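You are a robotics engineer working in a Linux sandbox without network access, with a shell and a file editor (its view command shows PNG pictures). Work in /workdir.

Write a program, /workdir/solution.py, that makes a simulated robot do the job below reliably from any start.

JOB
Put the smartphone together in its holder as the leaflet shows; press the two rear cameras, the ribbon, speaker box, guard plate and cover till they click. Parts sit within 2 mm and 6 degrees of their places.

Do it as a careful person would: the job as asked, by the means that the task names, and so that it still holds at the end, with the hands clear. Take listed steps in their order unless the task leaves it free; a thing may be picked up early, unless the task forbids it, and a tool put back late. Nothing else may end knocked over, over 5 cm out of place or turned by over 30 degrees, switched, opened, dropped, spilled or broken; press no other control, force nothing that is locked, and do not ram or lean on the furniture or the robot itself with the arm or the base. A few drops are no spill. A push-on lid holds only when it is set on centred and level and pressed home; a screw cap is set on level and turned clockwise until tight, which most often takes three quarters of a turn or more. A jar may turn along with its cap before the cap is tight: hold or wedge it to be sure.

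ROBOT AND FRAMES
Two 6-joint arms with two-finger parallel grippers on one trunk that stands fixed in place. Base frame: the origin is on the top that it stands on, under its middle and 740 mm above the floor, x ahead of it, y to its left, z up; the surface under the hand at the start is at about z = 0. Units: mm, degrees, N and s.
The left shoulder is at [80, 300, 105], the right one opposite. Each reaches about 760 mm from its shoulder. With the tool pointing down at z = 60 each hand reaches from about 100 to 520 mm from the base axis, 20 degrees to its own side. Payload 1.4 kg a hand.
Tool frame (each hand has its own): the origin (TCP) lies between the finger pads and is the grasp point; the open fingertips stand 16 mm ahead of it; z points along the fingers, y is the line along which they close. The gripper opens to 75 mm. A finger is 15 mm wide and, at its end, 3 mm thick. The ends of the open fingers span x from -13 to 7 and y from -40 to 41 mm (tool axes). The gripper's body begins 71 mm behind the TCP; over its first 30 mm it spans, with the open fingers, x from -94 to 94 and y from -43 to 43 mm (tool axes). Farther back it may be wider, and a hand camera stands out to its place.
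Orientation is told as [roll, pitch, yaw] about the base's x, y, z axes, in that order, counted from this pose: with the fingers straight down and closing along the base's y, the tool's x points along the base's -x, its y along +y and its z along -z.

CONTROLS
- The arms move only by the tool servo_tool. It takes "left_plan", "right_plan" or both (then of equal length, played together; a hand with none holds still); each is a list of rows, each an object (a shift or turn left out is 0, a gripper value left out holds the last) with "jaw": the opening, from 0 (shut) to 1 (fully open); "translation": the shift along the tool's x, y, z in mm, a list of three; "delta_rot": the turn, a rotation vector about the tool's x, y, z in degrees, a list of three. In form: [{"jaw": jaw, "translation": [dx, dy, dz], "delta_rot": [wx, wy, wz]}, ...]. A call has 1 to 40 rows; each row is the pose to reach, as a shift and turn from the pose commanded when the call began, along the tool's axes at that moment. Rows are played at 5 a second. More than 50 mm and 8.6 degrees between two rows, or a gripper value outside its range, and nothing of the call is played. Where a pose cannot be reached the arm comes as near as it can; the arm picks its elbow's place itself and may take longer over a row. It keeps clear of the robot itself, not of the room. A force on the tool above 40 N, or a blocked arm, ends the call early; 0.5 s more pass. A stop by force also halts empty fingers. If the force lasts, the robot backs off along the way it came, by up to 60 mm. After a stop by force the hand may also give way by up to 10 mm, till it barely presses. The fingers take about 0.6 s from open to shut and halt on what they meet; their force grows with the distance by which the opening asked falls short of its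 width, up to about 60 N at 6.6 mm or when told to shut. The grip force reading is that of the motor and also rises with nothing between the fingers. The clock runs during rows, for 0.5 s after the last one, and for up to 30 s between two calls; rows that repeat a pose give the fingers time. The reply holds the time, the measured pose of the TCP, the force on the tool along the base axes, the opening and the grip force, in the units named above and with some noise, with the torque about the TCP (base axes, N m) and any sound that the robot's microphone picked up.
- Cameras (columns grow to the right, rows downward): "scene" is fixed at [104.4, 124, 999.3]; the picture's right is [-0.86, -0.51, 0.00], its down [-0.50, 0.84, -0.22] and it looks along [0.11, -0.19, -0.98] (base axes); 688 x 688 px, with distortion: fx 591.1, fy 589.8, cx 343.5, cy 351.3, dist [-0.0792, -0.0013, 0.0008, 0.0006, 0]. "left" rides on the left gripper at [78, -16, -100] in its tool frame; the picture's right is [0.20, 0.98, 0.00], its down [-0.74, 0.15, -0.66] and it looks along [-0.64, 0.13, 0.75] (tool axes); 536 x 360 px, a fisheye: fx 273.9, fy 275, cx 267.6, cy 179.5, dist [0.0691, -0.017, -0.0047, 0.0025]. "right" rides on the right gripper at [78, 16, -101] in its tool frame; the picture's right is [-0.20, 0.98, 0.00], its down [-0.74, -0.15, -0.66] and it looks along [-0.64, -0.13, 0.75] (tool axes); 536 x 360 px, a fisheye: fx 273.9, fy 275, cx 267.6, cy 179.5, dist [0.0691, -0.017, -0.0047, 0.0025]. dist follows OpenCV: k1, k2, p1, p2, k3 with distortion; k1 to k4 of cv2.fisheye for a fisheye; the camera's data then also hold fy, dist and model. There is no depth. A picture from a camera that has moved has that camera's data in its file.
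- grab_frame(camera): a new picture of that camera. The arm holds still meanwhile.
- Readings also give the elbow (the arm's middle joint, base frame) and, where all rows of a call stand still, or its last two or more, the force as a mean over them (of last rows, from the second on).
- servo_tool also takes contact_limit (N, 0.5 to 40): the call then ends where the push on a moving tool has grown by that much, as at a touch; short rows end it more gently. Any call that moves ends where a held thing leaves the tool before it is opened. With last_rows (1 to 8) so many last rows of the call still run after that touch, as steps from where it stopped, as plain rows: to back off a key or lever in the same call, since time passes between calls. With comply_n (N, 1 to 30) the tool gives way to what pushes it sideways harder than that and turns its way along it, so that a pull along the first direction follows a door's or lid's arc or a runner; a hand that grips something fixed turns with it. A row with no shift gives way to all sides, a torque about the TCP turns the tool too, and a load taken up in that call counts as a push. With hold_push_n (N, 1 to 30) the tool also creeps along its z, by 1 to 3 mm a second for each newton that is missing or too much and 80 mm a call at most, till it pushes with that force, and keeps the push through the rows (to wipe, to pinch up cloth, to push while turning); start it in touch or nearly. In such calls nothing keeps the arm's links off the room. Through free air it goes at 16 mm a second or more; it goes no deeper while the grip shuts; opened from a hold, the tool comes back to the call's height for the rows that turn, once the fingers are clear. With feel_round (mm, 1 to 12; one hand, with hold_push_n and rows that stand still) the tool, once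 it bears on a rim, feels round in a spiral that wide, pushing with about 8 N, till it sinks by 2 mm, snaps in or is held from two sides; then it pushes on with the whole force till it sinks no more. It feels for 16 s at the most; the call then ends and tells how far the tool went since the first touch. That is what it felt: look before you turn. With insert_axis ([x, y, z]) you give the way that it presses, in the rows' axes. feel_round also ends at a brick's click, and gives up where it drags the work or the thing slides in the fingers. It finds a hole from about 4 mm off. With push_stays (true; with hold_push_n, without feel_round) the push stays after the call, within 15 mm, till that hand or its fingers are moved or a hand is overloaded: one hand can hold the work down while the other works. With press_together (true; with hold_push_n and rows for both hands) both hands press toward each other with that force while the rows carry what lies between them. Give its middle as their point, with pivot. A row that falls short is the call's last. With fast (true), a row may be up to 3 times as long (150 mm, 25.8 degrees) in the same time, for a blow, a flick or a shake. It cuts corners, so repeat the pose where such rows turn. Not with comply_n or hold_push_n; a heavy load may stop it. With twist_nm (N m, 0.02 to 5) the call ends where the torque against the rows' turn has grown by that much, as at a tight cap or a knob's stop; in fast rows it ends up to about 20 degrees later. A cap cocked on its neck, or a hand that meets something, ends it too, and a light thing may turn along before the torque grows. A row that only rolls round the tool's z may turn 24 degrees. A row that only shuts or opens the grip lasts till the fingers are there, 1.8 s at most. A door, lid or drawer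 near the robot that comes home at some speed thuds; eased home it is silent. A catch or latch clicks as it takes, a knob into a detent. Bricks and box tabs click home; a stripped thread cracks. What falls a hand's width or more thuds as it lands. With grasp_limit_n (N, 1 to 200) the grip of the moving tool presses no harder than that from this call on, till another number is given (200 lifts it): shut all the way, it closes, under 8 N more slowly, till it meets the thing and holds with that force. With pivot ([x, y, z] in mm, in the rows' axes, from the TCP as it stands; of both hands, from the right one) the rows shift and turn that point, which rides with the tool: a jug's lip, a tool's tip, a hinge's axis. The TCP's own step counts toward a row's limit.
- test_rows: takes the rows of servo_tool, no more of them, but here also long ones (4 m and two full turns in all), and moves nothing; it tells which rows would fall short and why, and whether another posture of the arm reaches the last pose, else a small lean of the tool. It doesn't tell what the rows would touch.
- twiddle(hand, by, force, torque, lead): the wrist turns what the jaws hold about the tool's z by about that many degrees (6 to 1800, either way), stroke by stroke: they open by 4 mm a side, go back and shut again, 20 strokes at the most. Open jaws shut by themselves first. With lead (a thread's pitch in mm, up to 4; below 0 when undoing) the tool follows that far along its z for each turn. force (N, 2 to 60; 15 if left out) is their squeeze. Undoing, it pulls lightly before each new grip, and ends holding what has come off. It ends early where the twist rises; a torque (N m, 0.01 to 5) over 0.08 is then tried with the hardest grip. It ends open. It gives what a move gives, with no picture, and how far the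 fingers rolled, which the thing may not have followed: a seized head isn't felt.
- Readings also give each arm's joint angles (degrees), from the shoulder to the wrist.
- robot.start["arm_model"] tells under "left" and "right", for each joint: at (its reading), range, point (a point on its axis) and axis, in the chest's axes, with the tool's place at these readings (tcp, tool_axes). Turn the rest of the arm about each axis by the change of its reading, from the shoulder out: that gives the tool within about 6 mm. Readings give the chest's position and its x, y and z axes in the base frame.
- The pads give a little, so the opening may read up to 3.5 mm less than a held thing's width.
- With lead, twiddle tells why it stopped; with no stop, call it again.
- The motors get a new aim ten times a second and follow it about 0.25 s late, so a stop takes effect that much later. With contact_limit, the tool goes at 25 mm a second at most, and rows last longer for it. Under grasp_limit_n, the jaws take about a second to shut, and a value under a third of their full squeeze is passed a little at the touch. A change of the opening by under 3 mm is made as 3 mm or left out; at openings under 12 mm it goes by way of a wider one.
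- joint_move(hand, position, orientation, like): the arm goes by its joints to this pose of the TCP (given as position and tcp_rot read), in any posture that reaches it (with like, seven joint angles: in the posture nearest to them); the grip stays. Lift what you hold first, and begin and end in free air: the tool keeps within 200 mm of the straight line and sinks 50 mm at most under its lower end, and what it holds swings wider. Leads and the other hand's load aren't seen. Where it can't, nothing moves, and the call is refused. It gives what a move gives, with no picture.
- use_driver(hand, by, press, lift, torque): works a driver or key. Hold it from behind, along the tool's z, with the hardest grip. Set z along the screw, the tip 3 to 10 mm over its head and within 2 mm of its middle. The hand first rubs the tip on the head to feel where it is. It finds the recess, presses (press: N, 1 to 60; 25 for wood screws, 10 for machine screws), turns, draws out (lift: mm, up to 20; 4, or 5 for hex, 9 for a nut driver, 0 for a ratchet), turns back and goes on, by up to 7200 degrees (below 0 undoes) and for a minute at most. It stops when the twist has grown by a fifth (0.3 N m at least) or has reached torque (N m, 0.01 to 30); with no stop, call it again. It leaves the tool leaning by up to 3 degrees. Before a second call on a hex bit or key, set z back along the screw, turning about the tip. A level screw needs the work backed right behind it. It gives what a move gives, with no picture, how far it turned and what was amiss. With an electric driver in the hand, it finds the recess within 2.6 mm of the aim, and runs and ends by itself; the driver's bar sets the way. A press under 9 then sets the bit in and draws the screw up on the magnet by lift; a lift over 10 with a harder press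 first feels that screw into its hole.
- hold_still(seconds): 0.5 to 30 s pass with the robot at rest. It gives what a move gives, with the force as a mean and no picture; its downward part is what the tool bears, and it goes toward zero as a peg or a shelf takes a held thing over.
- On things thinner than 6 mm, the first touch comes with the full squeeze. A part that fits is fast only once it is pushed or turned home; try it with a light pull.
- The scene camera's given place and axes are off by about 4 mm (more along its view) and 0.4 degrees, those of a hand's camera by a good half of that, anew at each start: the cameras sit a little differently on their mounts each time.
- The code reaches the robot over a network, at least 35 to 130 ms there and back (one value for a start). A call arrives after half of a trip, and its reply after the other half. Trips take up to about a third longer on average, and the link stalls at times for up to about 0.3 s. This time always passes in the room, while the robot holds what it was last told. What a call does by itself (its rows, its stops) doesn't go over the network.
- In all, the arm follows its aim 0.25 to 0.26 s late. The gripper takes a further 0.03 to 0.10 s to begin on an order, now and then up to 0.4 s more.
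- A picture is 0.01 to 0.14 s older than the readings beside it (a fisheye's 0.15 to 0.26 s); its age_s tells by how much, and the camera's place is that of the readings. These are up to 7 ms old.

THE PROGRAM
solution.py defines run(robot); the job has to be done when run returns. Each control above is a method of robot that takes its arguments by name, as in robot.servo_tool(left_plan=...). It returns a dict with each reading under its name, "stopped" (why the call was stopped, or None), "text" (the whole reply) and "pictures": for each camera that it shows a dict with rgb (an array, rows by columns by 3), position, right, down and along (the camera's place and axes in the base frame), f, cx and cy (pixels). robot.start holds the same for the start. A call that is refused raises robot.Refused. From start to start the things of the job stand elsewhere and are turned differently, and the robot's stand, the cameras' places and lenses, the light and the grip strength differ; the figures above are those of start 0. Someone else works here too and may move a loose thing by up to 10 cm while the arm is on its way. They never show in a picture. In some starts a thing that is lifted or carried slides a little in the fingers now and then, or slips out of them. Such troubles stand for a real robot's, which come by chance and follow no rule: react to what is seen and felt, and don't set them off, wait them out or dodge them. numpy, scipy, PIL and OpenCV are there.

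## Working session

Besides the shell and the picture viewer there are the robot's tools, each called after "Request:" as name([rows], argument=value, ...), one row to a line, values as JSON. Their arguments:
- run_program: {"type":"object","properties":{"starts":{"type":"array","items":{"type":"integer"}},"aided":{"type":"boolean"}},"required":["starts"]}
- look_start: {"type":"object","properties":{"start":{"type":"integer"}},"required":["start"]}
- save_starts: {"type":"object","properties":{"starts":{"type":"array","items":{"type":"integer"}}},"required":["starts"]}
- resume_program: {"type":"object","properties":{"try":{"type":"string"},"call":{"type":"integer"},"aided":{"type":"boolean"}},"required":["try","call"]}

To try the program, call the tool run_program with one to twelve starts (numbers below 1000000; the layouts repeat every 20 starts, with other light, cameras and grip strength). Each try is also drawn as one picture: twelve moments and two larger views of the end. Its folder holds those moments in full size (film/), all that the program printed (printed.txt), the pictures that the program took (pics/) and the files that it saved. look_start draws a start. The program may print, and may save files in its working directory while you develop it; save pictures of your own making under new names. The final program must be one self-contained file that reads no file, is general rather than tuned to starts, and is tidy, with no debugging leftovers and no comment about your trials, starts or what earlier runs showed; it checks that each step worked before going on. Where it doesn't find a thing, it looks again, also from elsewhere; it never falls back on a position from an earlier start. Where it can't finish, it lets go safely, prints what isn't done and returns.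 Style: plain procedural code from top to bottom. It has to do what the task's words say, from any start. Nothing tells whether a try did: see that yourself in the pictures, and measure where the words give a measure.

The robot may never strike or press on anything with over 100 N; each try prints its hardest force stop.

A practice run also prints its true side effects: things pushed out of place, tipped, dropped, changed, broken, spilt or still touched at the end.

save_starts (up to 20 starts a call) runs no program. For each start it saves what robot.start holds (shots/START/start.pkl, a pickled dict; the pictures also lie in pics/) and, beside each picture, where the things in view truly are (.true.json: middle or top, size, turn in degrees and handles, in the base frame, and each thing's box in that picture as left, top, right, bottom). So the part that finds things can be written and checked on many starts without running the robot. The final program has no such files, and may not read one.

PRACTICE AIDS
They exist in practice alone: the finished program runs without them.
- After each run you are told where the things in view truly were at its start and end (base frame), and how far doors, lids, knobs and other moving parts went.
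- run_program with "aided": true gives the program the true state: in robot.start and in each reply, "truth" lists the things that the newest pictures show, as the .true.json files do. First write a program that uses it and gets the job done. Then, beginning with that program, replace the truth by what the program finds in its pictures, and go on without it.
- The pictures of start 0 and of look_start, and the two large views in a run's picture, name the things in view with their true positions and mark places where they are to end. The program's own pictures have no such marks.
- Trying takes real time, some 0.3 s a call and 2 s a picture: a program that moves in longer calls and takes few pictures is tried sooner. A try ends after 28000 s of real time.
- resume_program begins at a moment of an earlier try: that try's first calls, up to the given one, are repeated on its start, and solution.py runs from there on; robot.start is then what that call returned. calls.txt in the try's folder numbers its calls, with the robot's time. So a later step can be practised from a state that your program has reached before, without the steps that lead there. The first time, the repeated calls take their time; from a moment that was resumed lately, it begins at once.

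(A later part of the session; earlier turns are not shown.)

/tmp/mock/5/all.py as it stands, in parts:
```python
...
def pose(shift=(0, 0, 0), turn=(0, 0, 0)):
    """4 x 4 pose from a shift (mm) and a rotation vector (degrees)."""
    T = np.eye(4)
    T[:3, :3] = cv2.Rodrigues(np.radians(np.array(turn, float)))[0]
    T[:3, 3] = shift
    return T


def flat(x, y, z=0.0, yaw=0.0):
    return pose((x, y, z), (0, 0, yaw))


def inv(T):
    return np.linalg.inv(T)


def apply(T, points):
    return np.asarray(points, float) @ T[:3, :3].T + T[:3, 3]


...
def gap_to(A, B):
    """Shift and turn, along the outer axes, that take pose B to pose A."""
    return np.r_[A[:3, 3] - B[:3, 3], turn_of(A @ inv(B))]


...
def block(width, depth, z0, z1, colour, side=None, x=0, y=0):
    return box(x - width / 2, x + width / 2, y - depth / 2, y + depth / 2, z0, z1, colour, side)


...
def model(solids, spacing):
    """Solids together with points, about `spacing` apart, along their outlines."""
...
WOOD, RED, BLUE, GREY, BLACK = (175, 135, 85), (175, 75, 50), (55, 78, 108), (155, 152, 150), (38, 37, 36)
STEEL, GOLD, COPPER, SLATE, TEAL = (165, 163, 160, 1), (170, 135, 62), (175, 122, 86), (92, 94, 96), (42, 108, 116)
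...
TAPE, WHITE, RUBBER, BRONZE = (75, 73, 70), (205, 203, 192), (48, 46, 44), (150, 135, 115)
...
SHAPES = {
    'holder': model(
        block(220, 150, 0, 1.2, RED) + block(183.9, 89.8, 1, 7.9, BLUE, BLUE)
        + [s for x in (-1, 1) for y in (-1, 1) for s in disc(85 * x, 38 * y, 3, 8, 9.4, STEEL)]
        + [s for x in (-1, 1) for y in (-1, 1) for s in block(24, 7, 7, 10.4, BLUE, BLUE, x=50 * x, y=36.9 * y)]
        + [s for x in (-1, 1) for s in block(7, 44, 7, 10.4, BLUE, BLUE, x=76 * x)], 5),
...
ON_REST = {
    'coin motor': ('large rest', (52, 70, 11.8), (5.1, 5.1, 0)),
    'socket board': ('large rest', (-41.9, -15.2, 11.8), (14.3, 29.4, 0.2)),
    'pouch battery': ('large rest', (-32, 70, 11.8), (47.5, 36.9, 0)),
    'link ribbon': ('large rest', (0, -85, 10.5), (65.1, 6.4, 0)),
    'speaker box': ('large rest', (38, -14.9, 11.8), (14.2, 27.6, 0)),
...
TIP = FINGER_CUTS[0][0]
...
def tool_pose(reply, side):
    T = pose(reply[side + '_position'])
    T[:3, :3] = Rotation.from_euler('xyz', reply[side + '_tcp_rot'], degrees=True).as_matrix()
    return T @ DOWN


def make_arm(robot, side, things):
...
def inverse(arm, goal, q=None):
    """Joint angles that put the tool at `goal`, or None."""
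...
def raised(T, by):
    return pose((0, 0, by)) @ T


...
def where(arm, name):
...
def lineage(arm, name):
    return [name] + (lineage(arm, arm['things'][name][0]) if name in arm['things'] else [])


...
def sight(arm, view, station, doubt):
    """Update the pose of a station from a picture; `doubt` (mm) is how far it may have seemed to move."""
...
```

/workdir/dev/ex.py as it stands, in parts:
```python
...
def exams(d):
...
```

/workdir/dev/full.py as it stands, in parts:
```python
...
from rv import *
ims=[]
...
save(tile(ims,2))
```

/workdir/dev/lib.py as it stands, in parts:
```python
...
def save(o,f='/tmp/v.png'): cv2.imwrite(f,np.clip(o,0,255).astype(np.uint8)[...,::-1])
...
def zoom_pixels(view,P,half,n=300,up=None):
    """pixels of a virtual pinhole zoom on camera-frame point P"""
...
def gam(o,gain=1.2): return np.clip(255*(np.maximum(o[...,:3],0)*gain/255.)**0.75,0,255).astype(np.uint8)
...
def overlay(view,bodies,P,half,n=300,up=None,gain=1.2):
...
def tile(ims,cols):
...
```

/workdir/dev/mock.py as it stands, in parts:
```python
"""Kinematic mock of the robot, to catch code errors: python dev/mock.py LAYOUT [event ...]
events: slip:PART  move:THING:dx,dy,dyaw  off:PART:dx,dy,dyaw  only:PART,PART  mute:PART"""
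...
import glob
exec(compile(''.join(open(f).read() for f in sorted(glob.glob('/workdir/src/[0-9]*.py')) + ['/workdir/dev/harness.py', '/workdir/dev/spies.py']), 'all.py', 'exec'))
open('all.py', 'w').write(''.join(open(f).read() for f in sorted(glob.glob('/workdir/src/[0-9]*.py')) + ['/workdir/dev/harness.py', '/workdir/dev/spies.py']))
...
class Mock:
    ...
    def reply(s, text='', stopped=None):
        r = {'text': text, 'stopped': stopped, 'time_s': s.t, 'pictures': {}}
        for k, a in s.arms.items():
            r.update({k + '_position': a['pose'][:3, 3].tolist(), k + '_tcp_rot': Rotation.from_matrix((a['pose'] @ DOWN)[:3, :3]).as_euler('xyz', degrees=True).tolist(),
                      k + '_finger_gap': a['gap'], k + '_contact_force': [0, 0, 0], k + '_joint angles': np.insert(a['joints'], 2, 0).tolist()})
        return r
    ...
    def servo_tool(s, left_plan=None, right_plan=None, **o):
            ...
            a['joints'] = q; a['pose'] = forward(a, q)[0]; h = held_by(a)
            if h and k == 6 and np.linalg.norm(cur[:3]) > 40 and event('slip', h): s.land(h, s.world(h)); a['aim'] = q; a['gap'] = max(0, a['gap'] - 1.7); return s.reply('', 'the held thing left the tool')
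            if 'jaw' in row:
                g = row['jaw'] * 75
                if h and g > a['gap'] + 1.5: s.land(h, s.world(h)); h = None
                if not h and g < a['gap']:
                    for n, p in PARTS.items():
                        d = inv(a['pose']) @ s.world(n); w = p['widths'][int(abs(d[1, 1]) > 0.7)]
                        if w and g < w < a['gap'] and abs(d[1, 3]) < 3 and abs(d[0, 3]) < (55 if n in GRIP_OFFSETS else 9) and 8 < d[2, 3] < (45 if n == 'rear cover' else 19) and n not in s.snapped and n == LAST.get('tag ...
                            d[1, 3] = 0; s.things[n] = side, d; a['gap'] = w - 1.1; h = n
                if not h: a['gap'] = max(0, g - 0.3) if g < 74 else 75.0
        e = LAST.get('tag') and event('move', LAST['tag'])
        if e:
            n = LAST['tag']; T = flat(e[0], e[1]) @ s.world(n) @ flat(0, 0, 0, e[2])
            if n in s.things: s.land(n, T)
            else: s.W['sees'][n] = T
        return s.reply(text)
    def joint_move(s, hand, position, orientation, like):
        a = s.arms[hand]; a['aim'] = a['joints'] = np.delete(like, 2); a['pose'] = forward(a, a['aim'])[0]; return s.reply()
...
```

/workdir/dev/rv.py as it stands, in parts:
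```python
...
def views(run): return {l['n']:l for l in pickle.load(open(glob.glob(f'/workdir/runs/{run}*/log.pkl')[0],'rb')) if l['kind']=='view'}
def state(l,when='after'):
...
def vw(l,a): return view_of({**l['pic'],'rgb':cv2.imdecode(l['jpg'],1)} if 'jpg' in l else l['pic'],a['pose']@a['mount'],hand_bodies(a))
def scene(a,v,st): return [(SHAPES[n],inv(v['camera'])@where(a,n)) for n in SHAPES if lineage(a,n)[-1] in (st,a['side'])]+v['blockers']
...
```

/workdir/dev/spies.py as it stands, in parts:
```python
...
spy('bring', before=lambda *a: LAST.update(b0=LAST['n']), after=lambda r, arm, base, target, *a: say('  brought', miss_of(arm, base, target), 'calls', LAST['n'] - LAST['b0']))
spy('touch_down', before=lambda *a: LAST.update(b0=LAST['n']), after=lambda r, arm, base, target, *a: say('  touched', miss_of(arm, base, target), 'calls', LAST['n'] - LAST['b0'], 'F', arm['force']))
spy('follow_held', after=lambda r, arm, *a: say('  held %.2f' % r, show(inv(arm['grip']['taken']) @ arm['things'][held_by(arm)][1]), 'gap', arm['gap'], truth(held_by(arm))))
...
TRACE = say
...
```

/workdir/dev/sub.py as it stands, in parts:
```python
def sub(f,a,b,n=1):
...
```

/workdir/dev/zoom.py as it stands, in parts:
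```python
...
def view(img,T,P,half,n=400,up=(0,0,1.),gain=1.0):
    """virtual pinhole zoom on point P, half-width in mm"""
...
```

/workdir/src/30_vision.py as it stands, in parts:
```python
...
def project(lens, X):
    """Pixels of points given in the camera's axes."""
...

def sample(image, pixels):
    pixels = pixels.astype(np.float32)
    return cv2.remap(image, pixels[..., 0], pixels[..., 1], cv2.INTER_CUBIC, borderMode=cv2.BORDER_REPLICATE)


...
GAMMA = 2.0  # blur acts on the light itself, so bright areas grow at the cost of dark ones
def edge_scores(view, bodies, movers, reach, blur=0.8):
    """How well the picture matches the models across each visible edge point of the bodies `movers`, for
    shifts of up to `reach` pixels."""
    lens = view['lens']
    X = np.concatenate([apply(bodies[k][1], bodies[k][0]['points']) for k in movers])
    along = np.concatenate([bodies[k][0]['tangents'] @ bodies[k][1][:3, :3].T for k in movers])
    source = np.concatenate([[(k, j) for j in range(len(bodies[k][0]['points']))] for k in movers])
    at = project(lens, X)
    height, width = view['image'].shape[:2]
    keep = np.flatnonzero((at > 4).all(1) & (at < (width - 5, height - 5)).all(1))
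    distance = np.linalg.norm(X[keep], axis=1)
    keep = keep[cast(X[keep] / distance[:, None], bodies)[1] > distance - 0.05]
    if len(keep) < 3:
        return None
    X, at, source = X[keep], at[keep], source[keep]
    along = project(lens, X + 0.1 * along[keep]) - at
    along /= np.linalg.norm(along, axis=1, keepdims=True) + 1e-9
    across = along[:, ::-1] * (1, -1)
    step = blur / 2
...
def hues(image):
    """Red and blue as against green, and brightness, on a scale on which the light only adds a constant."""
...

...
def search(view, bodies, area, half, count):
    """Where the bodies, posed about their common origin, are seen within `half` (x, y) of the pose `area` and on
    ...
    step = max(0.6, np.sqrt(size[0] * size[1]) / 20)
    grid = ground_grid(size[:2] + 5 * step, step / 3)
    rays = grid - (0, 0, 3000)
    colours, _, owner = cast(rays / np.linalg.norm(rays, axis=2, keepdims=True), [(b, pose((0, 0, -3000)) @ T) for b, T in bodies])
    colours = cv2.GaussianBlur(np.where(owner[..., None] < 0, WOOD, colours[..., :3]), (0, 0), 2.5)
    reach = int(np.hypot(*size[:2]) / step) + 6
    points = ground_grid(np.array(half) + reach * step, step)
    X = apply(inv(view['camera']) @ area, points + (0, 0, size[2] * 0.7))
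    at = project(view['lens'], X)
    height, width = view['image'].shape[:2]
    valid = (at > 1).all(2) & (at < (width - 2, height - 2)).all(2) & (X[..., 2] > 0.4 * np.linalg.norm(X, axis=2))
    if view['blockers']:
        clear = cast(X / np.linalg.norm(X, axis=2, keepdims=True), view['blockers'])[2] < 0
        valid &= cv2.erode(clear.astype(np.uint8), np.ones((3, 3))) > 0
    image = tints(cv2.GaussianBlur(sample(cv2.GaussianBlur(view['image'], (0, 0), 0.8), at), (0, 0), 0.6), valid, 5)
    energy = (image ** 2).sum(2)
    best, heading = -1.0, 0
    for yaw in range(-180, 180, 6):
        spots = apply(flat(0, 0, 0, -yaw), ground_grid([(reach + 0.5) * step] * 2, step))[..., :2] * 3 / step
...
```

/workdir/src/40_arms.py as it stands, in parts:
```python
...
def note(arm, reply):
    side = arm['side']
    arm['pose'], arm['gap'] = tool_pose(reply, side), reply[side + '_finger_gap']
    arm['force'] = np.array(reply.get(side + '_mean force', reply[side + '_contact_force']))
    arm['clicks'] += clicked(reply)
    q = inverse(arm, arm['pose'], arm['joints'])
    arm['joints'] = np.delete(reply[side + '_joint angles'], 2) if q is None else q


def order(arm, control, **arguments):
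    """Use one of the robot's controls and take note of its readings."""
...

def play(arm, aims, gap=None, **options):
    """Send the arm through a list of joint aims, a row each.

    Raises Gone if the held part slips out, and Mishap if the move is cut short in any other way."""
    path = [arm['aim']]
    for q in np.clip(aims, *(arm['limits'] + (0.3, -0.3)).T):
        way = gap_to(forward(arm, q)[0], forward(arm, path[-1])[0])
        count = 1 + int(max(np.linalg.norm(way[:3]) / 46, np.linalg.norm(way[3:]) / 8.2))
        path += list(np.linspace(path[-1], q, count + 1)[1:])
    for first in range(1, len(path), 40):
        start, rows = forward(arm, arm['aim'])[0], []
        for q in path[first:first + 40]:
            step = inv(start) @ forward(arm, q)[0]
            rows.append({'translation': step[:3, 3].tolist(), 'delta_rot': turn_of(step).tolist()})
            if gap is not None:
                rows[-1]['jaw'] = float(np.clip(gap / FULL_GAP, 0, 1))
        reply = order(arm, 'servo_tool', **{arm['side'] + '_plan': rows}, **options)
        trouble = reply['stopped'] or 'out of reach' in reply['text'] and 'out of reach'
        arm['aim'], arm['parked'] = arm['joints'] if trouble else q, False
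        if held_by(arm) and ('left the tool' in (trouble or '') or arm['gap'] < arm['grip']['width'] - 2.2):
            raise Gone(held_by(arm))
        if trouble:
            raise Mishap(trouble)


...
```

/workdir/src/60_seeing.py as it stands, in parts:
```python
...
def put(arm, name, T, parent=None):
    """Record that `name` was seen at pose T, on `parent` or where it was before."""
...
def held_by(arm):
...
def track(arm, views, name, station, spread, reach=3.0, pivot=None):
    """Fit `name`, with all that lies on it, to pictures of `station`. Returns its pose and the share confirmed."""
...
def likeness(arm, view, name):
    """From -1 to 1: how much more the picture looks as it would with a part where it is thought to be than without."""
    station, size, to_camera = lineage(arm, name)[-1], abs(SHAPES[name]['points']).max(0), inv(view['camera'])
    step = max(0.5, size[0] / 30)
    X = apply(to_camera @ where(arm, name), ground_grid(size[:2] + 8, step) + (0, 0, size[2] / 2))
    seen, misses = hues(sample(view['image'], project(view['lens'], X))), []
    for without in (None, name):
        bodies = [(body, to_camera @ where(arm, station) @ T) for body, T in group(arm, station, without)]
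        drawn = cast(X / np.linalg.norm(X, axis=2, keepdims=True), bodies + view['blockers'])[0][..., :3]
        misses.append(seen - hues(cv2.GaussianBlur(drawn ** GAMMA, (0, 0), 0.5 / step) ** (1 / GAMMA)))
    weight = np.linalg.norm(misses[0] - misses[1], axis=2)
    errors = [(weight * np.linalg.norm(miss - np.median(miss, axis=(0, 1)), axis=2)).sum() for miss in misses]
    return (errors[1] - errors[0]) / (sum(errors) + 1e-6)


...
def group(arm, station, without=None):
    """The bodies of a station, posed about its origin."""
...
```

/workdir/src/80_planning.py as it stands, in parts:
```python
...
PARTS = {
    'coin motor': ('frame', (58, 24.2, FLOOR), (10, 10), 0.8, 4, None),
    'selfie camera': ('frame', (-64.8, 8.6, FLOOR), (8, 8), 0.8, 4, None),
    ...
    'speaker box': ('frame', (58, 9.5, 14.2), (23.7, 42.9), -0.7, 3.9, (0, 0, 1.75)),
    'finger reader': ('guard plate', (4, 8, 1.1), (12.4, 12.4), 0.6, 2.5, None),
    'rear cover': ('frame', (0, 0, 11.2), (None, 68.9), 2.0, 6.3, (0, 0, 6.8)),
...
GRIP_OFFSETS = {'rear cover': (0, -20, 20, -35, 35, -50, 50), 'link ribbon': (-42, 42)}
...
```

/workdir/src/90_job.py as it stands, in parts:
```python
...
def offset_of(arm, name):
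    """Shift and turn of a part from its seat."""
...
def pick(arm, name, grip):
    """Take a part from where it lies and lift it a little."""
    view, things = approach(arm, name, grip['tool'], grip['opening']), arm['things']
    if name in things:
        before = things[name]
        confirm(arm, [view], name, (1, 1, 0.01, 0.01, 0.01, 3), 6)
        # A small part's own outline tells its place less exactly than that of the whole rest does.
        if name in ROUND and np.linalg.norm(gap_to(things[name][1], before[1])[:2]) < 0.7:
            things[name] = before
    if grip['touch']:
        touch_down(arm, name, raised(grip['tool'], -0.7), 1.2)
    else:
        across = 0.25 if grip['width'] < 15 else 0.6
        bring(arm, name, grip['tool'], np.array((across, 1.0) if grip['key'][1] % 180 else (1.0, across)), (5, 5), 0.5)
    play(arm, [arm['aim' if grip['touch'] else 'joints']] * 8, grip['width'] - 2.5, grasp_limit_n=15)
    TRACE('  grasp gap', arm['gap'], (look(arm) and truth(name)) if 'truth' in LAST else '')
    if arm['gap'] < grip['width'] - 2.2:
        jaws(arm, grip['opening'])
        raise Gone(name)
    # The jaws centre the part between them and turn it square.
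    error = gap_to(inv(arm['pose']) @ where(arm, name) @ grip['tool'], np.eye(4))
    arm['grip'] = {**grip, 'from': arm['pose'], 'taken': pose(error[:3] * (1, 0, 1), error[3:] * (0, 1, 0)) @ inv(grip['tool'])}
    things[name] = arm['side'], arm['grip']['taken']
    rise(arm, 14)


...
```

```bash
cd /workdir && cat > /tmp/e.py <<'EOF'
import sys,re; sys.path.insert(0,'/workdir/dev')
from rv import *
class Rb: pass
D={}
for d in sorted(glob.glob('/workdir/runs/033*')):
    r=Rb(); r.start=pickle.load(open('/workdir/shots/%d/start.pkl'%(int(d[-3:])%20),'rb')); arms={s:make_arm(r,s,{}) for s in ('left','right')}
    L=pickle.load(open(d+'/log.pkl','rb')); last=None; lastcall=None; hold=False
    for l in L:
        if l['kind']=='view': last=l; continue
        kw=l['kw']; side='left' if 'left_plan' in kw or kw.get('hand')=='left' else 'right'; rep=l['rep']; rows=kw.get(side+'_plan',[])
        still=rows and all(x==rows[0] for x in rows) and 'jaw' in rows[0]
        if still and last is not None and last['n']==l['n']-1:
            kind=('close' if 'grasp_limit_n' in kw else 'open')+(' trim' if len(lastcall['kw'].get(side+'_plan',[]))==5 else ' settle')
            a=arms[side]; q0=inverse(a,tool_pose(lastcall['rep'],side),last['joints']); q1=inverse(a,tool_pose(rep,side),last['joints'])
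            m=(inv(tool_pose(lastcall['rep'],side)@pose((0,0,TIP)))@tool_pose(rep,side)@pose((0,0,TIP)))[:3,3]
            D.setdefault(kind,[]).append(np.r_[q1-q0,last['aim']-last['joints'],m])
        lastcall=l
for k,v in D.items():
    v=np.array(v); print(k,len(v),'tip sd',v[:,12:].std(0).round(2),'mad',np.median(abs(v[:,12:]),0).round(2)); print('   dq sd',v[:,:6].std(0).round(3),'mad',np.median(abs(v[:,:6]),0).round(3)); print('   dq along lead',(v[:,:6]*np.sign(v[:,6:12])).mean(0).round(3),'|lead|',abs(v[:,6:12]).mean(0).round(2))
EOF
python /tmp/e.py
```

```text
close trim 88 tip sd [0.31 0.25 0.18] mad [0.19 0.16 0.03]
   dq sd [0.07 0.04 0.06 0.05 0.04 0.06] mad [0.05 0.02 0.02 0.01 0.   0.05]
   dq along lead [-0.03  0.01  0.    0.01 -0.01 -0.03] |lead| [0.09 0.06 0.05 0.12 0.12 0.57]
open trim 131 tip sd [0.28 0.23 0.1 ] mad [0.2  0.12 0.09]
   dq sd [0.04 0.05 0.08 0.09 0.05 0.05] mad [0.04 0.04 0.04 0.05 0.04 0.04]
   dq along lead [-0.03  0.01  0.02 -0.02 -0.02 -0.01] |lead| [0.09 0.05 0.08 0.26 0.34 0.45]
close settle 71 tip sd [0.47 0.39 0.4 ] mad [0.35 0.3  0.2 ]
   dq sd [0.09 0.07 0.11 0.09 0.08 0.08] mad [0.08 0.05 0.05 0.07 0.06 0.04]
   dq along lead [-0.06 -0.02  0.02 -0.02 -0.03  0.  ] |lead| [0.38 0.89 0.88 0.55 0.68 0.6 ]
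open settle 25 tip sd [0.35 0.52 0.3 ] mad [0.3  0.24 0.29]
   dq sd [0.05 0.09 0.12 0.11 0.06 0.07] mad [0.07 0.07 0.05 0.07 0.06 0.04]
   dq along lead [-0.06 -0.    0.06  0.02 -0.03 -0.01] |lead| [0.35 0.95 0.95 0.56 0.68 0.56]
```

```bash
cd /workdir && cat > dev/cl2.py <<'EOF'
"""true (seen) motion of the tips in the closing call"""
import sys,re; sys.path.insert(0,'/workdir/dev')
from rv import *
from multiprocessing import Pool
def job(d):
    L=pickle.load(open(d+'/log.pkl','rb')); V={l['n']:l for l in L if l['kind']=='view'}; C={l['n']:l for l in L if l['kind']=='call'}; out=[]
    for n,l in C.items():
        if 'grasp_limit_n' in l['kw'] and n-1 in V and n+1 in V and V[n-1]['tag'] in ON_REST:
            a0=state(V[n-1]); a1=state(V[n+1],'before'); name=V[n-1]['tag']; st=lineage(a0,name)[-1]; side=a0['side']
            a1['things'].pop(name); sh=sight(a1,vw(V[n+1],a1),st,3); tip=pose((0,0,TIP))
            seen=(inv(inv(where(a0,st))@a0['pose']@tip)@inv(where(a1,st))@a1['pose']@tip)[:3,3]; read=(inv(a0['pose']@tip)@a1['pose']@tip)[:3,3]
            out.append((len(C[n-2]['kw'][side+'_plan'])<=8,np.r_[seen,read],name,d[-3:],V[n+1]['truth'][name]['tilt']))
    return out
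R=sum(Pool(2).map(job,sorted(sum([glob.glob('/workdir/runs/%s*'%r) for r in sys.argv[1:]],[]))),[])
for k in (True,False):
    v=np.array([r[1] for r in R if r[0]==k]); print('trim' if k else 'settle',len(v),'sd seen/read',v.std(0).round(2),'mad',np.median(abs(v),0).round(2),'corr',[np.corrcoef(v[:,j],v[:,j+3])[0,1].round(2) for j in range(3)])
for r in R:
    if abs(r[1][:3]).max()>0.9: print(r[3],r[2],r[0],r[1].round(1),r[4])
for n in ON_REST: print(n,[r[4] for r in R if r[2]==n])
EOF
python dev/cl2.py 033
```

```text
trim 84 sd seen/read [0.13 0.11 0.21 0.31 0.25 0.17] mad [0.03 0.05 0.04 0.18 0.16 0.02] corr [np.float64(0.11), np.float64(0.06), np.float64(0.82)]
settle 64 sd seen/read [0.34 0.29 0.37 0.49 0.38 0.41] mad [0.14 0.13 0.15 0.36 0.28 0.19] corr [np.float64(0.63), np.float64(0.55), np.float64(0.85)]
306 finger reader True [-0.3 -0.5 -1.8 -0.5 -0.8 -1.4] 0
307 guard plate False [-1.8  1.3 -1.9 -2.5  0.6 -2.2] 2
310 socket board False [-0.9 -0.6 -0.3 -1.1 -0.1 -0.5] 4
coin motor [0, 13, 10, 3, 0, 4, 5, 6, 0, 3, 16, 2]
socket board [3, 4, 2, 1, 0, 3, 4, 4, 0, 2, 1, 2]
pouch battery [0, 0, 0, 0, 0, 0, 0, 0, 0, 0, 0, 0, 0]
link ribbon [2, 4, 4, 0, 0, 0, 7, 2, 3, 4, 3, 1, 1, 1]
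speaker box [2, 2, 1, 1, 1, 1, 1, 4, 4, 1, 1, 1]
selfie camera [6, 0, 3, 1, 3, 2, 8, 0, 0, 0, 2, 3]
ear speaker [1, 5, 0, 2, 1, 1, 2, 1, 0, 2, 3, 2]
motherboard [3, 1, 2, 2, 1, 1, 2, 0, 1, 1, 1, 1]
small camera [0, 0, 0, 0, 0, 1, 2, 2, 3, 2, 3, 0]
large camera [0, 0, 0, 0, 1, 2, 1, 2, 1, 0, 3, 0, 1]
guard plate [1, 4, 1, 1, 1, 2, 0, 1, 1, 1, 1, 0]
finger reader [0, 0, 3, 4, 0, 7, 8, 1, 0, 4, 8, 0]
```

```bash
cd /workdir && cat dev/tr.sh; dev/tr.sh 033_start30[235] | cut -c1-175; dev/tr.sh 033_start31[48] | cut -c1-175
```

```text
#!/bin/sh
# short trace: only anomalies
python - "$@" <<'PY'
import sys,re,glob
for r in sys.argv[1:]:
  for d in sorted(glob.glob('/workdir/runs/%s*'%r)):
    print('##',d.split('/')[-1]); blocks=re.split(r'(?m)^(?=\[\d+\] ==)',open(d+'/trace.txt').read())
    for b in blocks:
        L=b.strip().split('\n'); bad=any(k in b for k in ('!!','LOST','NUDGE','FAILED','fingers')) or b.count(' plan ')>1 or b.count('press')>1 or 'False' in b
        if bad: print('\n'.join(l[:135] for l in [l for l in L if 'False' not in l][:30]))
PY
## 033_start302
[336] == link ribbon
[336]   plan right (180, -42, 0) frame 
[340]   !! confirm Gone('link ribbon')
[340]   LOST link ribbon
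[348]   examined 0.88 0.54 [ 236.37 -118.13  -23.35   -0.96    2.21    5.32] TRUE tilt 0 z [9.0, 12.0] yaw 5.0
[348] spot link ribbon [ 194. -210.    0.] ('large rest', array([  0.07, -84.83,  10.68,  -0.05,   0.66,   0.39]), array([ 181.71, -217
[348]   plan right (180, -42, 0) frame 
[352]   !! confirm Gone('link ribbon')
[352]   LOST link ribbon
[360]   examined 0.87 0.55 [ 235.91 -118.09  -23.12   -1.03    2.26    5.25] TRUE tilt 0 z [9.0, 12.0] yaw 5.0
[360] spot link ribbon [ 193. -211.    0.] ('large rest', array([  0.14, -84.91,  10.83,  -0.11,   0.67,   0.41]), array([ 181.65, -217
[360]   plan right (180, -42, -12) frame 
[364]   onrest 0.54 0.33 [ 0.97  0.01 -0.15]
[376]   brought [-0.29  0.88  0.73  0.46  0.09 -1.19] calls 12
[378]   grasp gap 10.1 TRUE tilt 2 z [9.0, 12.0] yaw 5.0
[383]   held 0.84 [-0.02 -0.97  0.71  0.51 -0.64 -1.17] gap 10.1 TRUE tilt 2 z [26.0, 31.0] yaw -1.0
[397]   brought [ 0.43  0.04  0.58 -0.14  0.22 -0.01] calls 14
[397]   held 0.84 [-0.04 -0.67  0.73  0.44 -0.64 -0.75] gap 10.1 TRUE tilt 2 z [17.0, 20.0] yaw 0.0
[403]   examined 0.86 0.49 [ 0.07  0.28  1.03 -0.07 -0.37  0.92] TRUE tilt 0 z [15.0, 18.0] yaw 1.0
[403]   press
[409]   touched [ 0.13  0.69 -0.5   0.11 -0.12 -0.1 ] calls 2 F [-4.  -8.7 -1.7]
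[410]    >> heard: snap
## 033_start303
[263] == pouch battery
[263]   plan right (90, 0, 0) frame 
[267]   onrest 0.78 0.60 [ 0.01 -0.15 -0.27]
[273]   brought [-0.57  0.32  0.32  0.07 -0.01  0.08] calls 6
[275]   grasp gap 68.1 TRUE tilt 0 z [11.0, 15.0] yaw -10.0
[277]    >> stopped in row 9 (right hand): the held thing left the tool; the commanded pose is now the measured one
[277]   !! play Gone('pouch battery')
[277]   LOST pouch battery
[285]   examined 0.94 0.40 [137.65  56.04 -11.77  -0.04   0.03  -2.63] TRUE tilt 0 z [0.0, 4.0] yaw -2.0
[285] spot pouch battery [ 330. -221.    0.] ('holder', array([147.12,  56.4 ,  -0.71,  -0.02,   0.03,  -2.45]), array([ 364.03, -293.8
[285]   plan right (180, 0, 0) frame touch
[287]   onrest 0.92 0.20 [179.05 -13.65  -2.37]
[289]   touched [ 0.34  0.47  0.4   0.07 -0.13 -0.31] calls 2 F [ 0.5 -1.7  2.8]
[291]   grasp gap 55.5 TRUE tilt 0 z [0.0, 4.0] yaw -3.0
[296]   held 0.79 [ 0.3  -0.1   0.13  0.35 -0.16 -0.24] gap 55.5 TRUE tilt 0 z [22.0, 27.0] yaw -1.0
[318]   brought [-0.07 -0.2   0.18  0.13 -0.11  0.22] calls 22
[318]   held 0.77 [ 0.33 -0.12  0.14  0.03 -0.2  -0.06] gap 55.5 TRUE tilt 1 z [16.0, 21.0] yaw 0.0
[324]   examined 0.87 0.50 [-0.1   0.03  0.06  0.09  0.03  0.01] TRUE tilt 0 z [11.0, 16.0] yaw 0.0
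## 033_start305
[9] spot small rest [261. -31.   0.] [ 267.57  -11.46    0.      0.      0.   -108.8 ]
[14] spot holder [ 236. -291.    0.] [ 248.13 -288.85    0.      0.      0.    -88.23]
[19] spot rear cover [ 373. -256.    0.] [ 385.28 -251.21    0.      0.      0.    -22.87]
[28] spot large rest [ 177. -508.    0.] [ 176.85 -527.45    0.      0.      0.   -108.12]
[276] == link ribbon
[276]   plan right (0, 42, 0) frame 
[280]   onrest 0.57 0.29 [-0.19  0.01  0.06]
[282]   brought [ 0.12  0.77  0.08 -0.06  0.06  0.37] calls 2
[284]   grasp gap 11.8 TRUE tilt 0 z [9.0, 12.0] yaw -19.0
[286]   !! play Gone('link ribbon')
[286]   LOST link ribbon
[292]    sight holder 12 0.00
[296]   examined 0.86 0.48 [ 192.96 -142.09    7.46   -2.91   -3.33  -19.47] TRUE tilt 0 z [9.0, 12.0] yaw -19.0
[296] spot link ribbon [  96. -501.   10.] ('large rest', array([  0.13, -84.54,  11.41,  -0.53,   1.01,   1.06]), array([  96.46, -501
[296]   plan right (0, 42, 12) frame 
[300]   onrest 0.59 0.11 [0.06 0.43 1.05]
[304]   brought [ 0.23 -0.17  0.3  -0.14 -0.09  0.06] calls 4
[306]   grasp gap 13.6 TRUE tilt 0 z [9.0, 12.0] yaw -19.0
[308]   !! play Gone('link ribbon')
[308]   LOST link ribbon
[314]    sight holder 12 0.00
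[318]   examined 0.83 0.48 [ 194.15 -143.45    8.22   -3.4    -3.52  -19.16] TRUE tilt 0 z [9.0, 12.0] yaw -19.0
[318] spot link ribbon [  96. -501.   10.] ('large rest', array([  0.13, -84.54,  11.39,  -0.63,   0.85,   1.1 ]), array([  96.46, -501
[318]   plan right (0, 42, 0) frame 
[322]   onrest 0.61 0.29 [-0.13  0.48  0.97]
[330]   brought [ 0.01 -0.34 -0.24 -0.34  0.14  0.48] calls 8
[332]   grasp gap 10.4 TRUE tilt 0 z [9.0, 12.0] yaw -19.0
[337]   held 0.93 [ 0.03 -0.41 -0.73  0.39 -0.68  0.5 ] gap 10.4 TRUE tilt 1 z [25.0, 30.0] yaw 0.0
[343]   brought [-0.03 -0.14  0.29 -0.06  0.02 -0.08] calls 6
[343]   held 0.95 [ 0.01 -0.37 -0.47  0.26 -0.82  0.49] gap 10.4 TRUE tilt 0 z [17.0, 21.0] yaw 0.0
[349]   examined 0.96 0.55 [ 0.17 -0.    1.29 -0.16  0.18  0.03] TRUE tilt 0 z [15.0, 18.0] yaw 0.0
[349]   press
[355]   touched [-0.7  -0.03 -0.16 -0.15  0.2  -0.03] calls 2 F [-2.5 -2.8  4.3]
[357]    >> heard: snap
## 033_start314
[96] == ear speaker
[96]   plan left (0, 0, 0) frame 
[100]   onrest 1.00 0.62 [ 0.06  0.01 -0.2 ]
[106]   brought [-0.05 -0.8   0.21 -0.27  0.02 -0.07] calls 6
[108]   grasp gap 13.2 TRUE tilt 2 z [12.0, 15.0] yaw 6.0
[113]   held 0.83 [ 0.   -0.03  0.37 -0.2   1.68  0.06] gap 13.2 TRUE tilt 2 z [24.0, 27.0] yaw 1.0
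[115]   brought [ 0.25 -0.14 -0.58 -0.15  0.1  -0.19] calls 2
[115]   held 0.71 [ 0.02 -0.03  0.45 -0.51  1.96  0.15] gap 13.2 TRUE tilt 2 z [18.0, 21.0] yaw 0.0
[121]   examined 0.72 0.25 [ 2.09 -0.19  0.09  0.12 -0.49 -0.89] TRUE tilt 19 z [11.0, 17.0] yaw -1.0
[121]   NUDGE
[127]   touched [ 0.85 -0.28  0.09 -0.21  0.1   0.03] calls 2 F [-3.8  6.2 -1.3]
[135]   examined 0.78 0.34 [-0.24  0.16  0.02 -0.01 -0.26  0.49] TRUE tilt 0 z [11.0, 14.0] yaw 0.0
[336] == link ribbon
[336]   plan right (180, -42, 0) frame 
[340]   !! confirm Gone('link ribbon')
[340]   LOST link ribbon
[348]   examined 0.84 0.55 [224.97   2.45  -2.31  -1.04  -0.33  -7.85] TRUE tilt 0 z [9.0, 12.0] yaw -8.0
[348] spot link ribbon [ 273. -314.    0.] ('large rest', array([ -0.04, -84.93,  11.03,  -1.69,   0.85,   0.35]), array([ 280.8 , -316
[348]   plan right (180, -42, -12) frame 
[352]   onrest 0.50 0.46 [ 1.25  0.1  -0.03]
[360]   brought [ 0.15  0.26 -0.23  0.17  0.36 -0.53] calls 8
[362]   grasp gap 10.1 TRUE tilt 1 z [9.0, 12.0] yaw -8.0
[367]   held 0.81 [-0.06 -0.2  -0.34 -0.06  0.53 -0.13] gap 10.1 TRUE tilt 1 z [23.0, 27.0] yaw 0.0
[377]   brought [ 0.1   0.23 -0.42 -0.12 -0.25 -0.23] calls 10
[377]   held 0.84 [-0.07 -0.18 -0.33 -0.1   0.53 -0.12] gap 10.1 TRUE tilt 1 z [17.0, 22.0] yaw 0.0
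[383]   examined 0.92 0.52 [ 0.2  -0.17  1.25 -0.41 -0.17  0.04] TRUE tilt 0 z [15.0, 18.0] yaw 0.0
[383]   press
[389]   touched [ 0.52 -0.64 -0.81 -0.01  0.02 -0.1 ] calls 2 F [-4.  -4.8 -0.5]
[391]    >> heard: snap
## 033_start318
[228] == large camera
[228]   plan left (90, 0, 32) holder 
[232]   onrest 0.96 0.27 [ 0.02 -0.01 -0.3 ]
[242]   brought [-0.18 -0.02 -0.81  0.19 -0.18 -0.11] calls 10
[244]   grasp gap 12.2 TRUE tilt 0 z [11.0, 19.0] yaw 11.0
[249]   held 1.00 [-0.04 -0.01 -0.17  0.14 -0.29 -0.03] gap 12.2 TRUE tilt 1 z [8.0, 16.0] yaw 90.0
[255]   brought [-0.01  0.9  -0.62  0.53 -0.14 -0.09] calls 6
[255]   held 1.00 [-0.03 -0.01 -0.14  0.06 -0.23 -0.03] gap 12.2 TRUE tilt 1 z [2.0, 10.0] yaw 90.0
[261]   examined 0.90 0.19 [ -7.23 101.98 -11.55  -0.31  -0.23  90.29] TRUE tilt 0 z [0.0, 8.0] yaw 91.0
[261]   plan left (0, 0, 0) frame 
[265]   onrest 0.78 0.34 [-29.85 204.86  90.47]
[271]   brought [ 0.42 -0.22 -0.99 -0.08 -1.11 -0.15] calls 6
[273]   grasp gap 12.2 TRUE tilt 1 z [0.0, 8.0] yaw 92.0
[278]   held 0.64 [-0.05 -0.09  0.89 -0.96  1.28  0.33] gap 12.2 TRUE tilt 3 z [25.0, 33.0] yaw 1.0
[290]   brought [ 0.18 -0.11 -0.09 -0.56 -0.04  0.38] calls 12
[290]   held 0.64 [-0.13 -0.07  0.63 -0.66  2.24  0.16] gap 12.2 TRUE tilt 2 z [17.0, 25.0] yaw 0.0
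[296]   examined 0.75 0.41 [ 0.15  0.1   1.3  -0.06 -0.2   0.43] TRUE tilt 0 z [13.0, 20.0] yaw 0.0
[296]   press
[302]   touched [-0.24 -0.42 -1.   -0.04  0.23  0.08] calls 2 F [-4.4  3.8  0.2]
[304]    >> heard: snap
[359] == link ribbon
[359]   plan right (180, -42, 0) frame 
[363]   !! confirm Gone('link ribbon')
[363]   LOST link ribbon
[371]   examined 0.86 0.54 [ 250.15 -102.37   -5.58   -2.98   -0.38    7.14] TRUE tilt 0 z [9.0, 12.0] yaw 8.0
[371] spot link ribbon [ 159. -195.    0.] ('large rest', array([ -0.02, -84.68,  10.51,  -3.01,   0.02,   0.05]), array([ 161.35, -191
[371]   plan right (180, -42, -12) frame 
[375]   onrest 0.60 0.35 [ 0.3   0.1  -0.16]
[379]   brought [ 0.09  0.68 -0.04  0.44  0.36 -0.94] calls 4
[381]   grasp gap 10.1 TRUE tilt 1 z [9.0, 12.0] yaw 8.0
[386]   held 0.83 [ 0.03 -0.21 -0.16  0.15 -0.2  -0.31] gap 10.1 TRUE tilt 1 z [25.0, 29.0] yaw 0.0
[390]   brought [ 0.41  0.09 -0.42  0.09  0.11  0.01] calls 4
[390]   held 0.82 [ 0.04 -0.25  0.11  0.25 -0.45 -0.37] gap 10.1 TRUE tilt 1 z [19.0, 22.0] yaw 0.0
[396]   examined 0.90 0.47 [-0.36  0.14  0.98 -0.04 -0.24 -0.02] TRUE tilt 0 z [15.0, 18.0] yaw 0.0
[396]   press
[402]   touched [-0.07  0.1  -1.03 -0.32  0.32 -0.02] calls 2 F [-3.  -7.  -1.5]
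[403]    >> heard: snap
[526] == rear cover
[526]   plan left (180, 0, 0) holder 
[532]   brought [ 0.05  0.27  0.35 -0.05 -0.09 -0.21] calls 2
[534]   grasp gap 68.2 TRUE tilt 0 z [0.0, 9.0] yaw 220.0
[539]   held 0.79 [-0.21 -0.    0.23  0.04  0.09 -0.06] gap 68.2 TRUE tilt 1 z [9.0, 19.0] yaw 0.0
[543]   brought [ 0.67 -0.62 -0.06 -0.07  0.09 -0.25] calls 4
[543]   held 0.77 [-0.18 -0.01  0.19  0.05  0.17 -0.09] gap 68.2 TRUE tilt 0 z [2.0, 11.0] yaw 1.0
[549]   examined 0.91 0.08 [-69.81 124.95 -11.39   0.01  -0.01  -0.01] TRUE tilt 0 z [0.0, 9.0] yaw 0.0
[549]   plan left (0, 0, 0) frame
```

```bash
cd /workdir && python - <<'EOF'
import pickle
L=pickle.load(open('/workdir/runs/033_start305/log.pkl','rb'))
for l in L:
    if l['kind']=='call' and l['n'] in (281,283,285,286,303,305,307,308,329,331,333):
        r=l['rep']; print(l['n'],r['time_s'],r['right_position'],r['right_tcp_rot'],r['right_finger_gap'],r['right_finger_force'],r['right_contact_force'])
EOF
python dev/rv.py 033_start305 tip:282,284,306:18 && cp /tmp/v.png /tmp/v1.png; python dev/full.py 033_start302:340 033_start314:340
```

```text
281 444.4 [74.0, -537.2, 26.0] [0.6, -3.4, -108.0] 26.9 0.1 [-1.0, 4.9, -0.7]
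283 447.4 [74.0, -537.7, 26.0] [0.6, -3.5, -107.9] 11.8 0.1 [-0.3, 0.2, 0.1]
285 450.2 [74.3, -538.9, 39.6] [0.7, -3.6, -108.0] 10.6 0.1 [-0.7, 0.1, -2.8]
286 454.0 [223.5, -347.0, 64.3] [2.4, 0.4, -88.8] 8.2 0.3 [2.6, -0.6, 1.8]
303 484.5 [73.1, -538.5, 23.2] [-0.1, 10.1, -107.1] 26.9 0.0 [-0.3, 5.8, -1.1]
305 487.4 [72.9, -539.0, 23.6] [0.1, 10.0, -107.1] 13.6 0.1 [-0.5, -1.1, 1.0]
307 489.6 [73.0, -538.5, 36.3] [0.0, 10.4, -107.2] 10.2 0.1 [1.0, -1.4, -3.0]
308 494.2 [222.9, -347.4, 64.6] [2.1, 12.4, -87.4] 8.2 0.0 [2.7, -0.7, 1.1]
329 529.4 [74.5, -536.8, 26.3] [0.1, -2.1, -107.6] 27.2 0.0 [-0.2, -1.3, 0.4]
331 531.7 [74.2, -536.8, 26.3] [0.1, -2.1, -107.6] 10.4 10.2 [-0.5, 0.4, -0.3]
333 534.0 [74.4, -536.3, 39.0] [0.1, -1.9, -107.7] 10.4 10.0 [0.9, 0.4, -3.5]
```

View /tmp/v1.png

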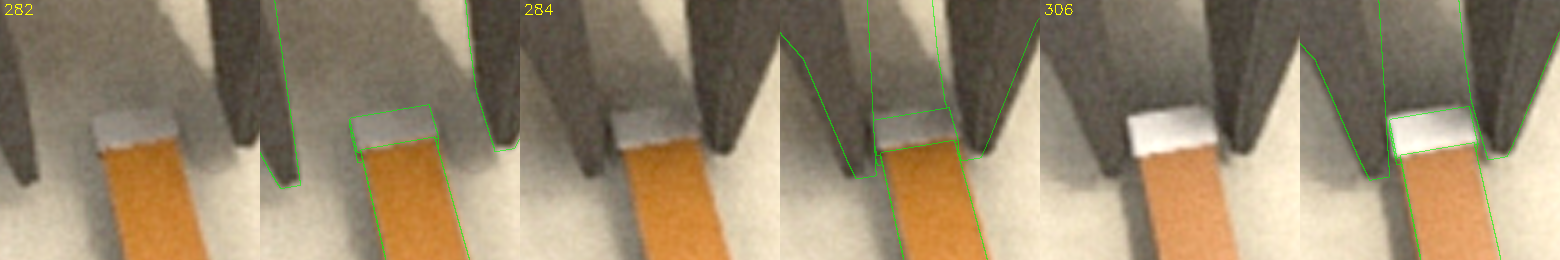

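View /tmp/v.png

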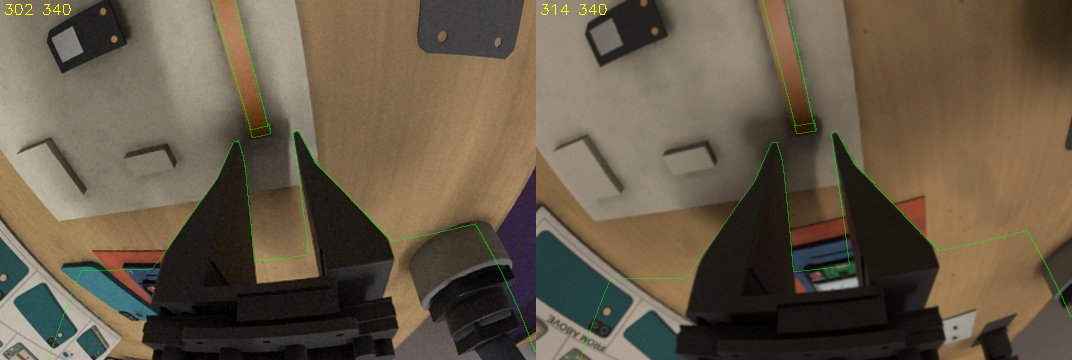

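```bash
cd /workdir && python - <<'EOF'
import sys; sys.path.insert(0,'dev')
from sub import *
f='src/60_seeing.py'
sub(f,"""    seen, misses = hues(sample(view['image'], project(view['lens'], X))), []
""","""    at = project(view['lens'], X)
    seen, inside, misses = hues(sample(view['image'], at)), in_picture(view, at), []
""")
sub(f,"""        misses.append(seen - hues(cv2.GaussianBlur(drawn ** GAMMA, (0, 0), 0.5 / step) ** (1 / GAMMA)))
    weight = np.linalg.norm(misses[0] - misses[1], axis=2)
    errors = [(weight * np.linalg.norm(miss - np.median(miss, axis=(0, 1)), axis=2)).sum() for miss in misses]
""","""        misses.append((seen - hues(cv2.GaussianBlur(drawn ** GAMMA, (0, 0), 0.5 / step) ** (1 / GAMMA)))[inside])
    if not inside.any():
        return 0.0
    weight = np.linalg.norm(misses[0] - misses[1], axis=1)
    errors = [weight @ np.linalg.norm(miss - np.median(miss, axis=0), axis=1) for miss in misses]
""")
f='src/30_vision.py'
sub(f,"def sample(image, pixels):","""def in_picture(view, pixels):
    return ((pixels > 4) & (pixels < np.array(view['image'].shape[1::-1]) - 5)).all(-1)


def sample(image, pixels):""")
sub(f,"""    height, width = view['image'].shape[:2]
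    keep = np.flatnonzero((at > 4).all(1) & (at < (width - 5, height - 5)).all(1))
""","""    keep = np.flatnonzero(in_picture(view, at))
""")
sub(f,"""    height, width = view['image'].shape[:2]
    valid = (at > 1).all(2) & (at < (width - 2, height - 2)).all(2) & (""","""    valid = in_picture(view, at) & (""")
f='src/40_arms.py'
sub(f,"""    arm['pose'], arm['gap'] = tool_pose(reply, side), reply[side + '_finger_gap']
    arm['force'] = np.array(reply.get(side + '_mean force', reply[side + '_contact_force']))
""","""    arm['pose'], arm['gap'], arm['squeeze'] = tool_pose(reply, side), reply[side + '_finger_gap'], reply[side + '_finger_force']
""")
sub(f,"def play(arm,","""def gripping(arm, width):
    return width - 2.4 < arm['gap'] < width + 1 and arm['squeeze'] > 3


def play(arm,""")
sub(f,"if held_by(arm) and ('left the tool' in (trouble or '') or arm['gap'] < arm['grip']['width'] - 2.2):","if held_by(arm) and gap is None and not gripping(arm, arm['grip']['width']):")
f='src/90_job.py'
sub(f,"""    play(arm, [arm['aim' if grip['touch'] else 'joints']] * 8, grip['width'] - 2.5, grasp_limit_n=15)
""","""    play(arm, [arm['aim' if grip['touch'] else 'joints']] * 8, grip['width'] - 2.5, grasp_limit_n=15)
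    for _ in range(5):
        if arm['gap'] > grip['width'] - 2.2 and arm['squeeze'] < 7:
            order(arm, 'hold_still', seconds=1.5)
""")
sub(f,"    if arm['gap'] < grip['width'] - 2.2:\n        jaws","    if not gripping(arm, grip['width']):\n        jaws")
sub(f,"TRACE('  grasp gap', arm['gap'],","TRACE('  grasp gap', arm['gap'], arm['squeeze'],")
sub('src/80_planning.py',"(10, 10), 0.8, 4, None","(10, 10), 0.5, 4, None")
sub('src/80_planning.py',"(12.4, 12.4), 0.6, 2.5","(12.4, 12.4), 0.1, 2.5")
sub('dev/spies.py',", 'F', arm['force'])",")")
sub('dev/mock.py',"k + '_contact_force': [0, 0, 0]","k + '_finger_force': 12 * bool(held_by(a))")
sub('dev/mock.py',"    def joint_move","    def hold_still(s, seconds): return s.reply()\n    def joint_move")
sub('dev/mock.py',"8 < d[2, 3] < (45 if n == 'rear cover' else 19)","(0 if n in GRIP_OFFSETS else 8) < d[2, 3] < (45 if n in GRIP_OFFSETS else 19)")
EOF
cat > /tmp/e.py <<'EOF'
import sys,re; sys.path.insert(0,'/workdir/dev')
from rv import *
from ex import exams
name='link ribbon'; C=[]; E=[]
for d in sorted(glob.glob('/workdir/runs/033*')):
    V=views(d.split('/')[-1]); t=open(d+'/trace.txt').read(); b=t[t.index('== link'):]
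    n=int(re.search(r'\[(\d+)\]\s+(onrest|!! confirm)',b).group(1)); a=state(V[n]); a['things'][name]=('large rest',flat(*ON_REST[name][1])); C.append((a,vw(V[n],a)))
    E+=[(a,vs) for n,nm,a,vs,tr in exams(d) if nm==name and 'z [15' in tr]
for col,strip in [(WHITE,(205,133,60)),(STEEL,(205,133,60)),((130,128,126,1),(195,125,60)),((130,128,126,1),(185,118,60,1))]:
    SHAPES[name]=model(block(80,10.1,1,1.4,strip)+[s for x in (-1,1) for s in block(5.7,11.1,-1.1,1.4,col,BLACK,x=42.5*x)],2); O=[]; P=[]
    for a,v in C:
        a={**a,'things':dict(a['things'])}; T0=where(a,name); T,sh=track(a,[v],name,'large rest',(1,1,.01,.01,.01,3),6); put(a,name,T); O.append(np.r_[sh,likeness(a,v,name),gap_to(inv(T0)@T,np.eye(4))[[0,1,5]]])
    for a,vs in E:
        a={**a,'things':dict(a['things'])}; put(a,name,raised(where(a,name),1.3)); T,sh=track(a,vs,name,'holder',(1,1,.25,.5,.5,3),4); put(a,name,T); P.append(np.r_[sh,np.mean([likeness(a,v,name) for v in vs]),offset_of(a,name)[[0,1,5]]])
    print(col,strip)
    for O in (np.array(O),np.array(P)): print('   min',O[:,:2].min(0).round(2),'mean',O.mean(0).round(2),'sd',O[:,2:].std(0).round(2))
EOF
python /tmp/e.py
```

```text
(205, 203, 192) (205, 133, 60)
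   min [ 0.29 -0.03] mean [ 0.53  0.36 -0.01  0.09  0.07] sd [0.26 0.16 0.35]
   min [0.86 0.51] mean [ 0.93  0.55 -0.   -0.04 -0.07] sd [0.2  0.16 0.46]
(165, 163, 160, 1) (205, 133, 60)
   min [ 0.3  -0.03] mean [ 0.54  0.36 -0.03  0.08  0.07] sd [0.22 0.17 0.37]
   min [0.86 0.5 ] mean [ 0.93  0.55 -0.   -0.04 -0.08] sd [0.2  0.16 0.46]
(130, 128, 126, 1) (195, 125, 60)
   min [0.22 0.03] mean [ 0.47  0.41 -0.07  0.1   0.09] sd [0.23 0.23 0.47]
   min [0.87 0.52] mean [ 0.93  0.56 -0.   -0.04 -0.07] sd [0.19 0.16 0.46]
(130, 128, 126, 1) (185, 118, 60, 1)
   min [0.31 0.08] mean [ 0.57  0.44 -0.06  0.09  0.11] sd [0.16 0.18 0.35]
   min [0.85 0.53] mean [ 0.91  0.55 -0.01 -0.05 -0.08] sd [0.2  0.16 0.46]
```

```bash
cd /workdir && cat > /tmp/e.py <<'EOF'
import sys,re; sys.path.insert(0,'/workdir/dev')
from rv import *
name='link ribbon'; ims=[]
for d in ('033_start302','033_start314','033_start318'):
    V=views(d); t=open('/workdir/runs/'+d+'/trace.txt').read(); b=t[t.index('== link'):]
    n=int(re.search(r'\[(\d+)\]\s+(onrest|!! confirm)',b).group(1)); a=state(V[n]); a['things'][name]=('large rest',flat(*ON_REST[name][1])); v=vw(V[n],a)
    P=apply(inv(v['camera']),apply(where(a,name),(-15,0,1)))
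    ims.append(gam(sample(v['image'],zoom_pixels(v,P,36,340)),1.5).copy()); ims.append(overlay(v,scene(a,v,'large rest'),P,36,340,gain=1.5))
save(tile(ims[::2]+ims[1::2],3))
EOF
python /tmp/e.py
```

```text
(no output)
```

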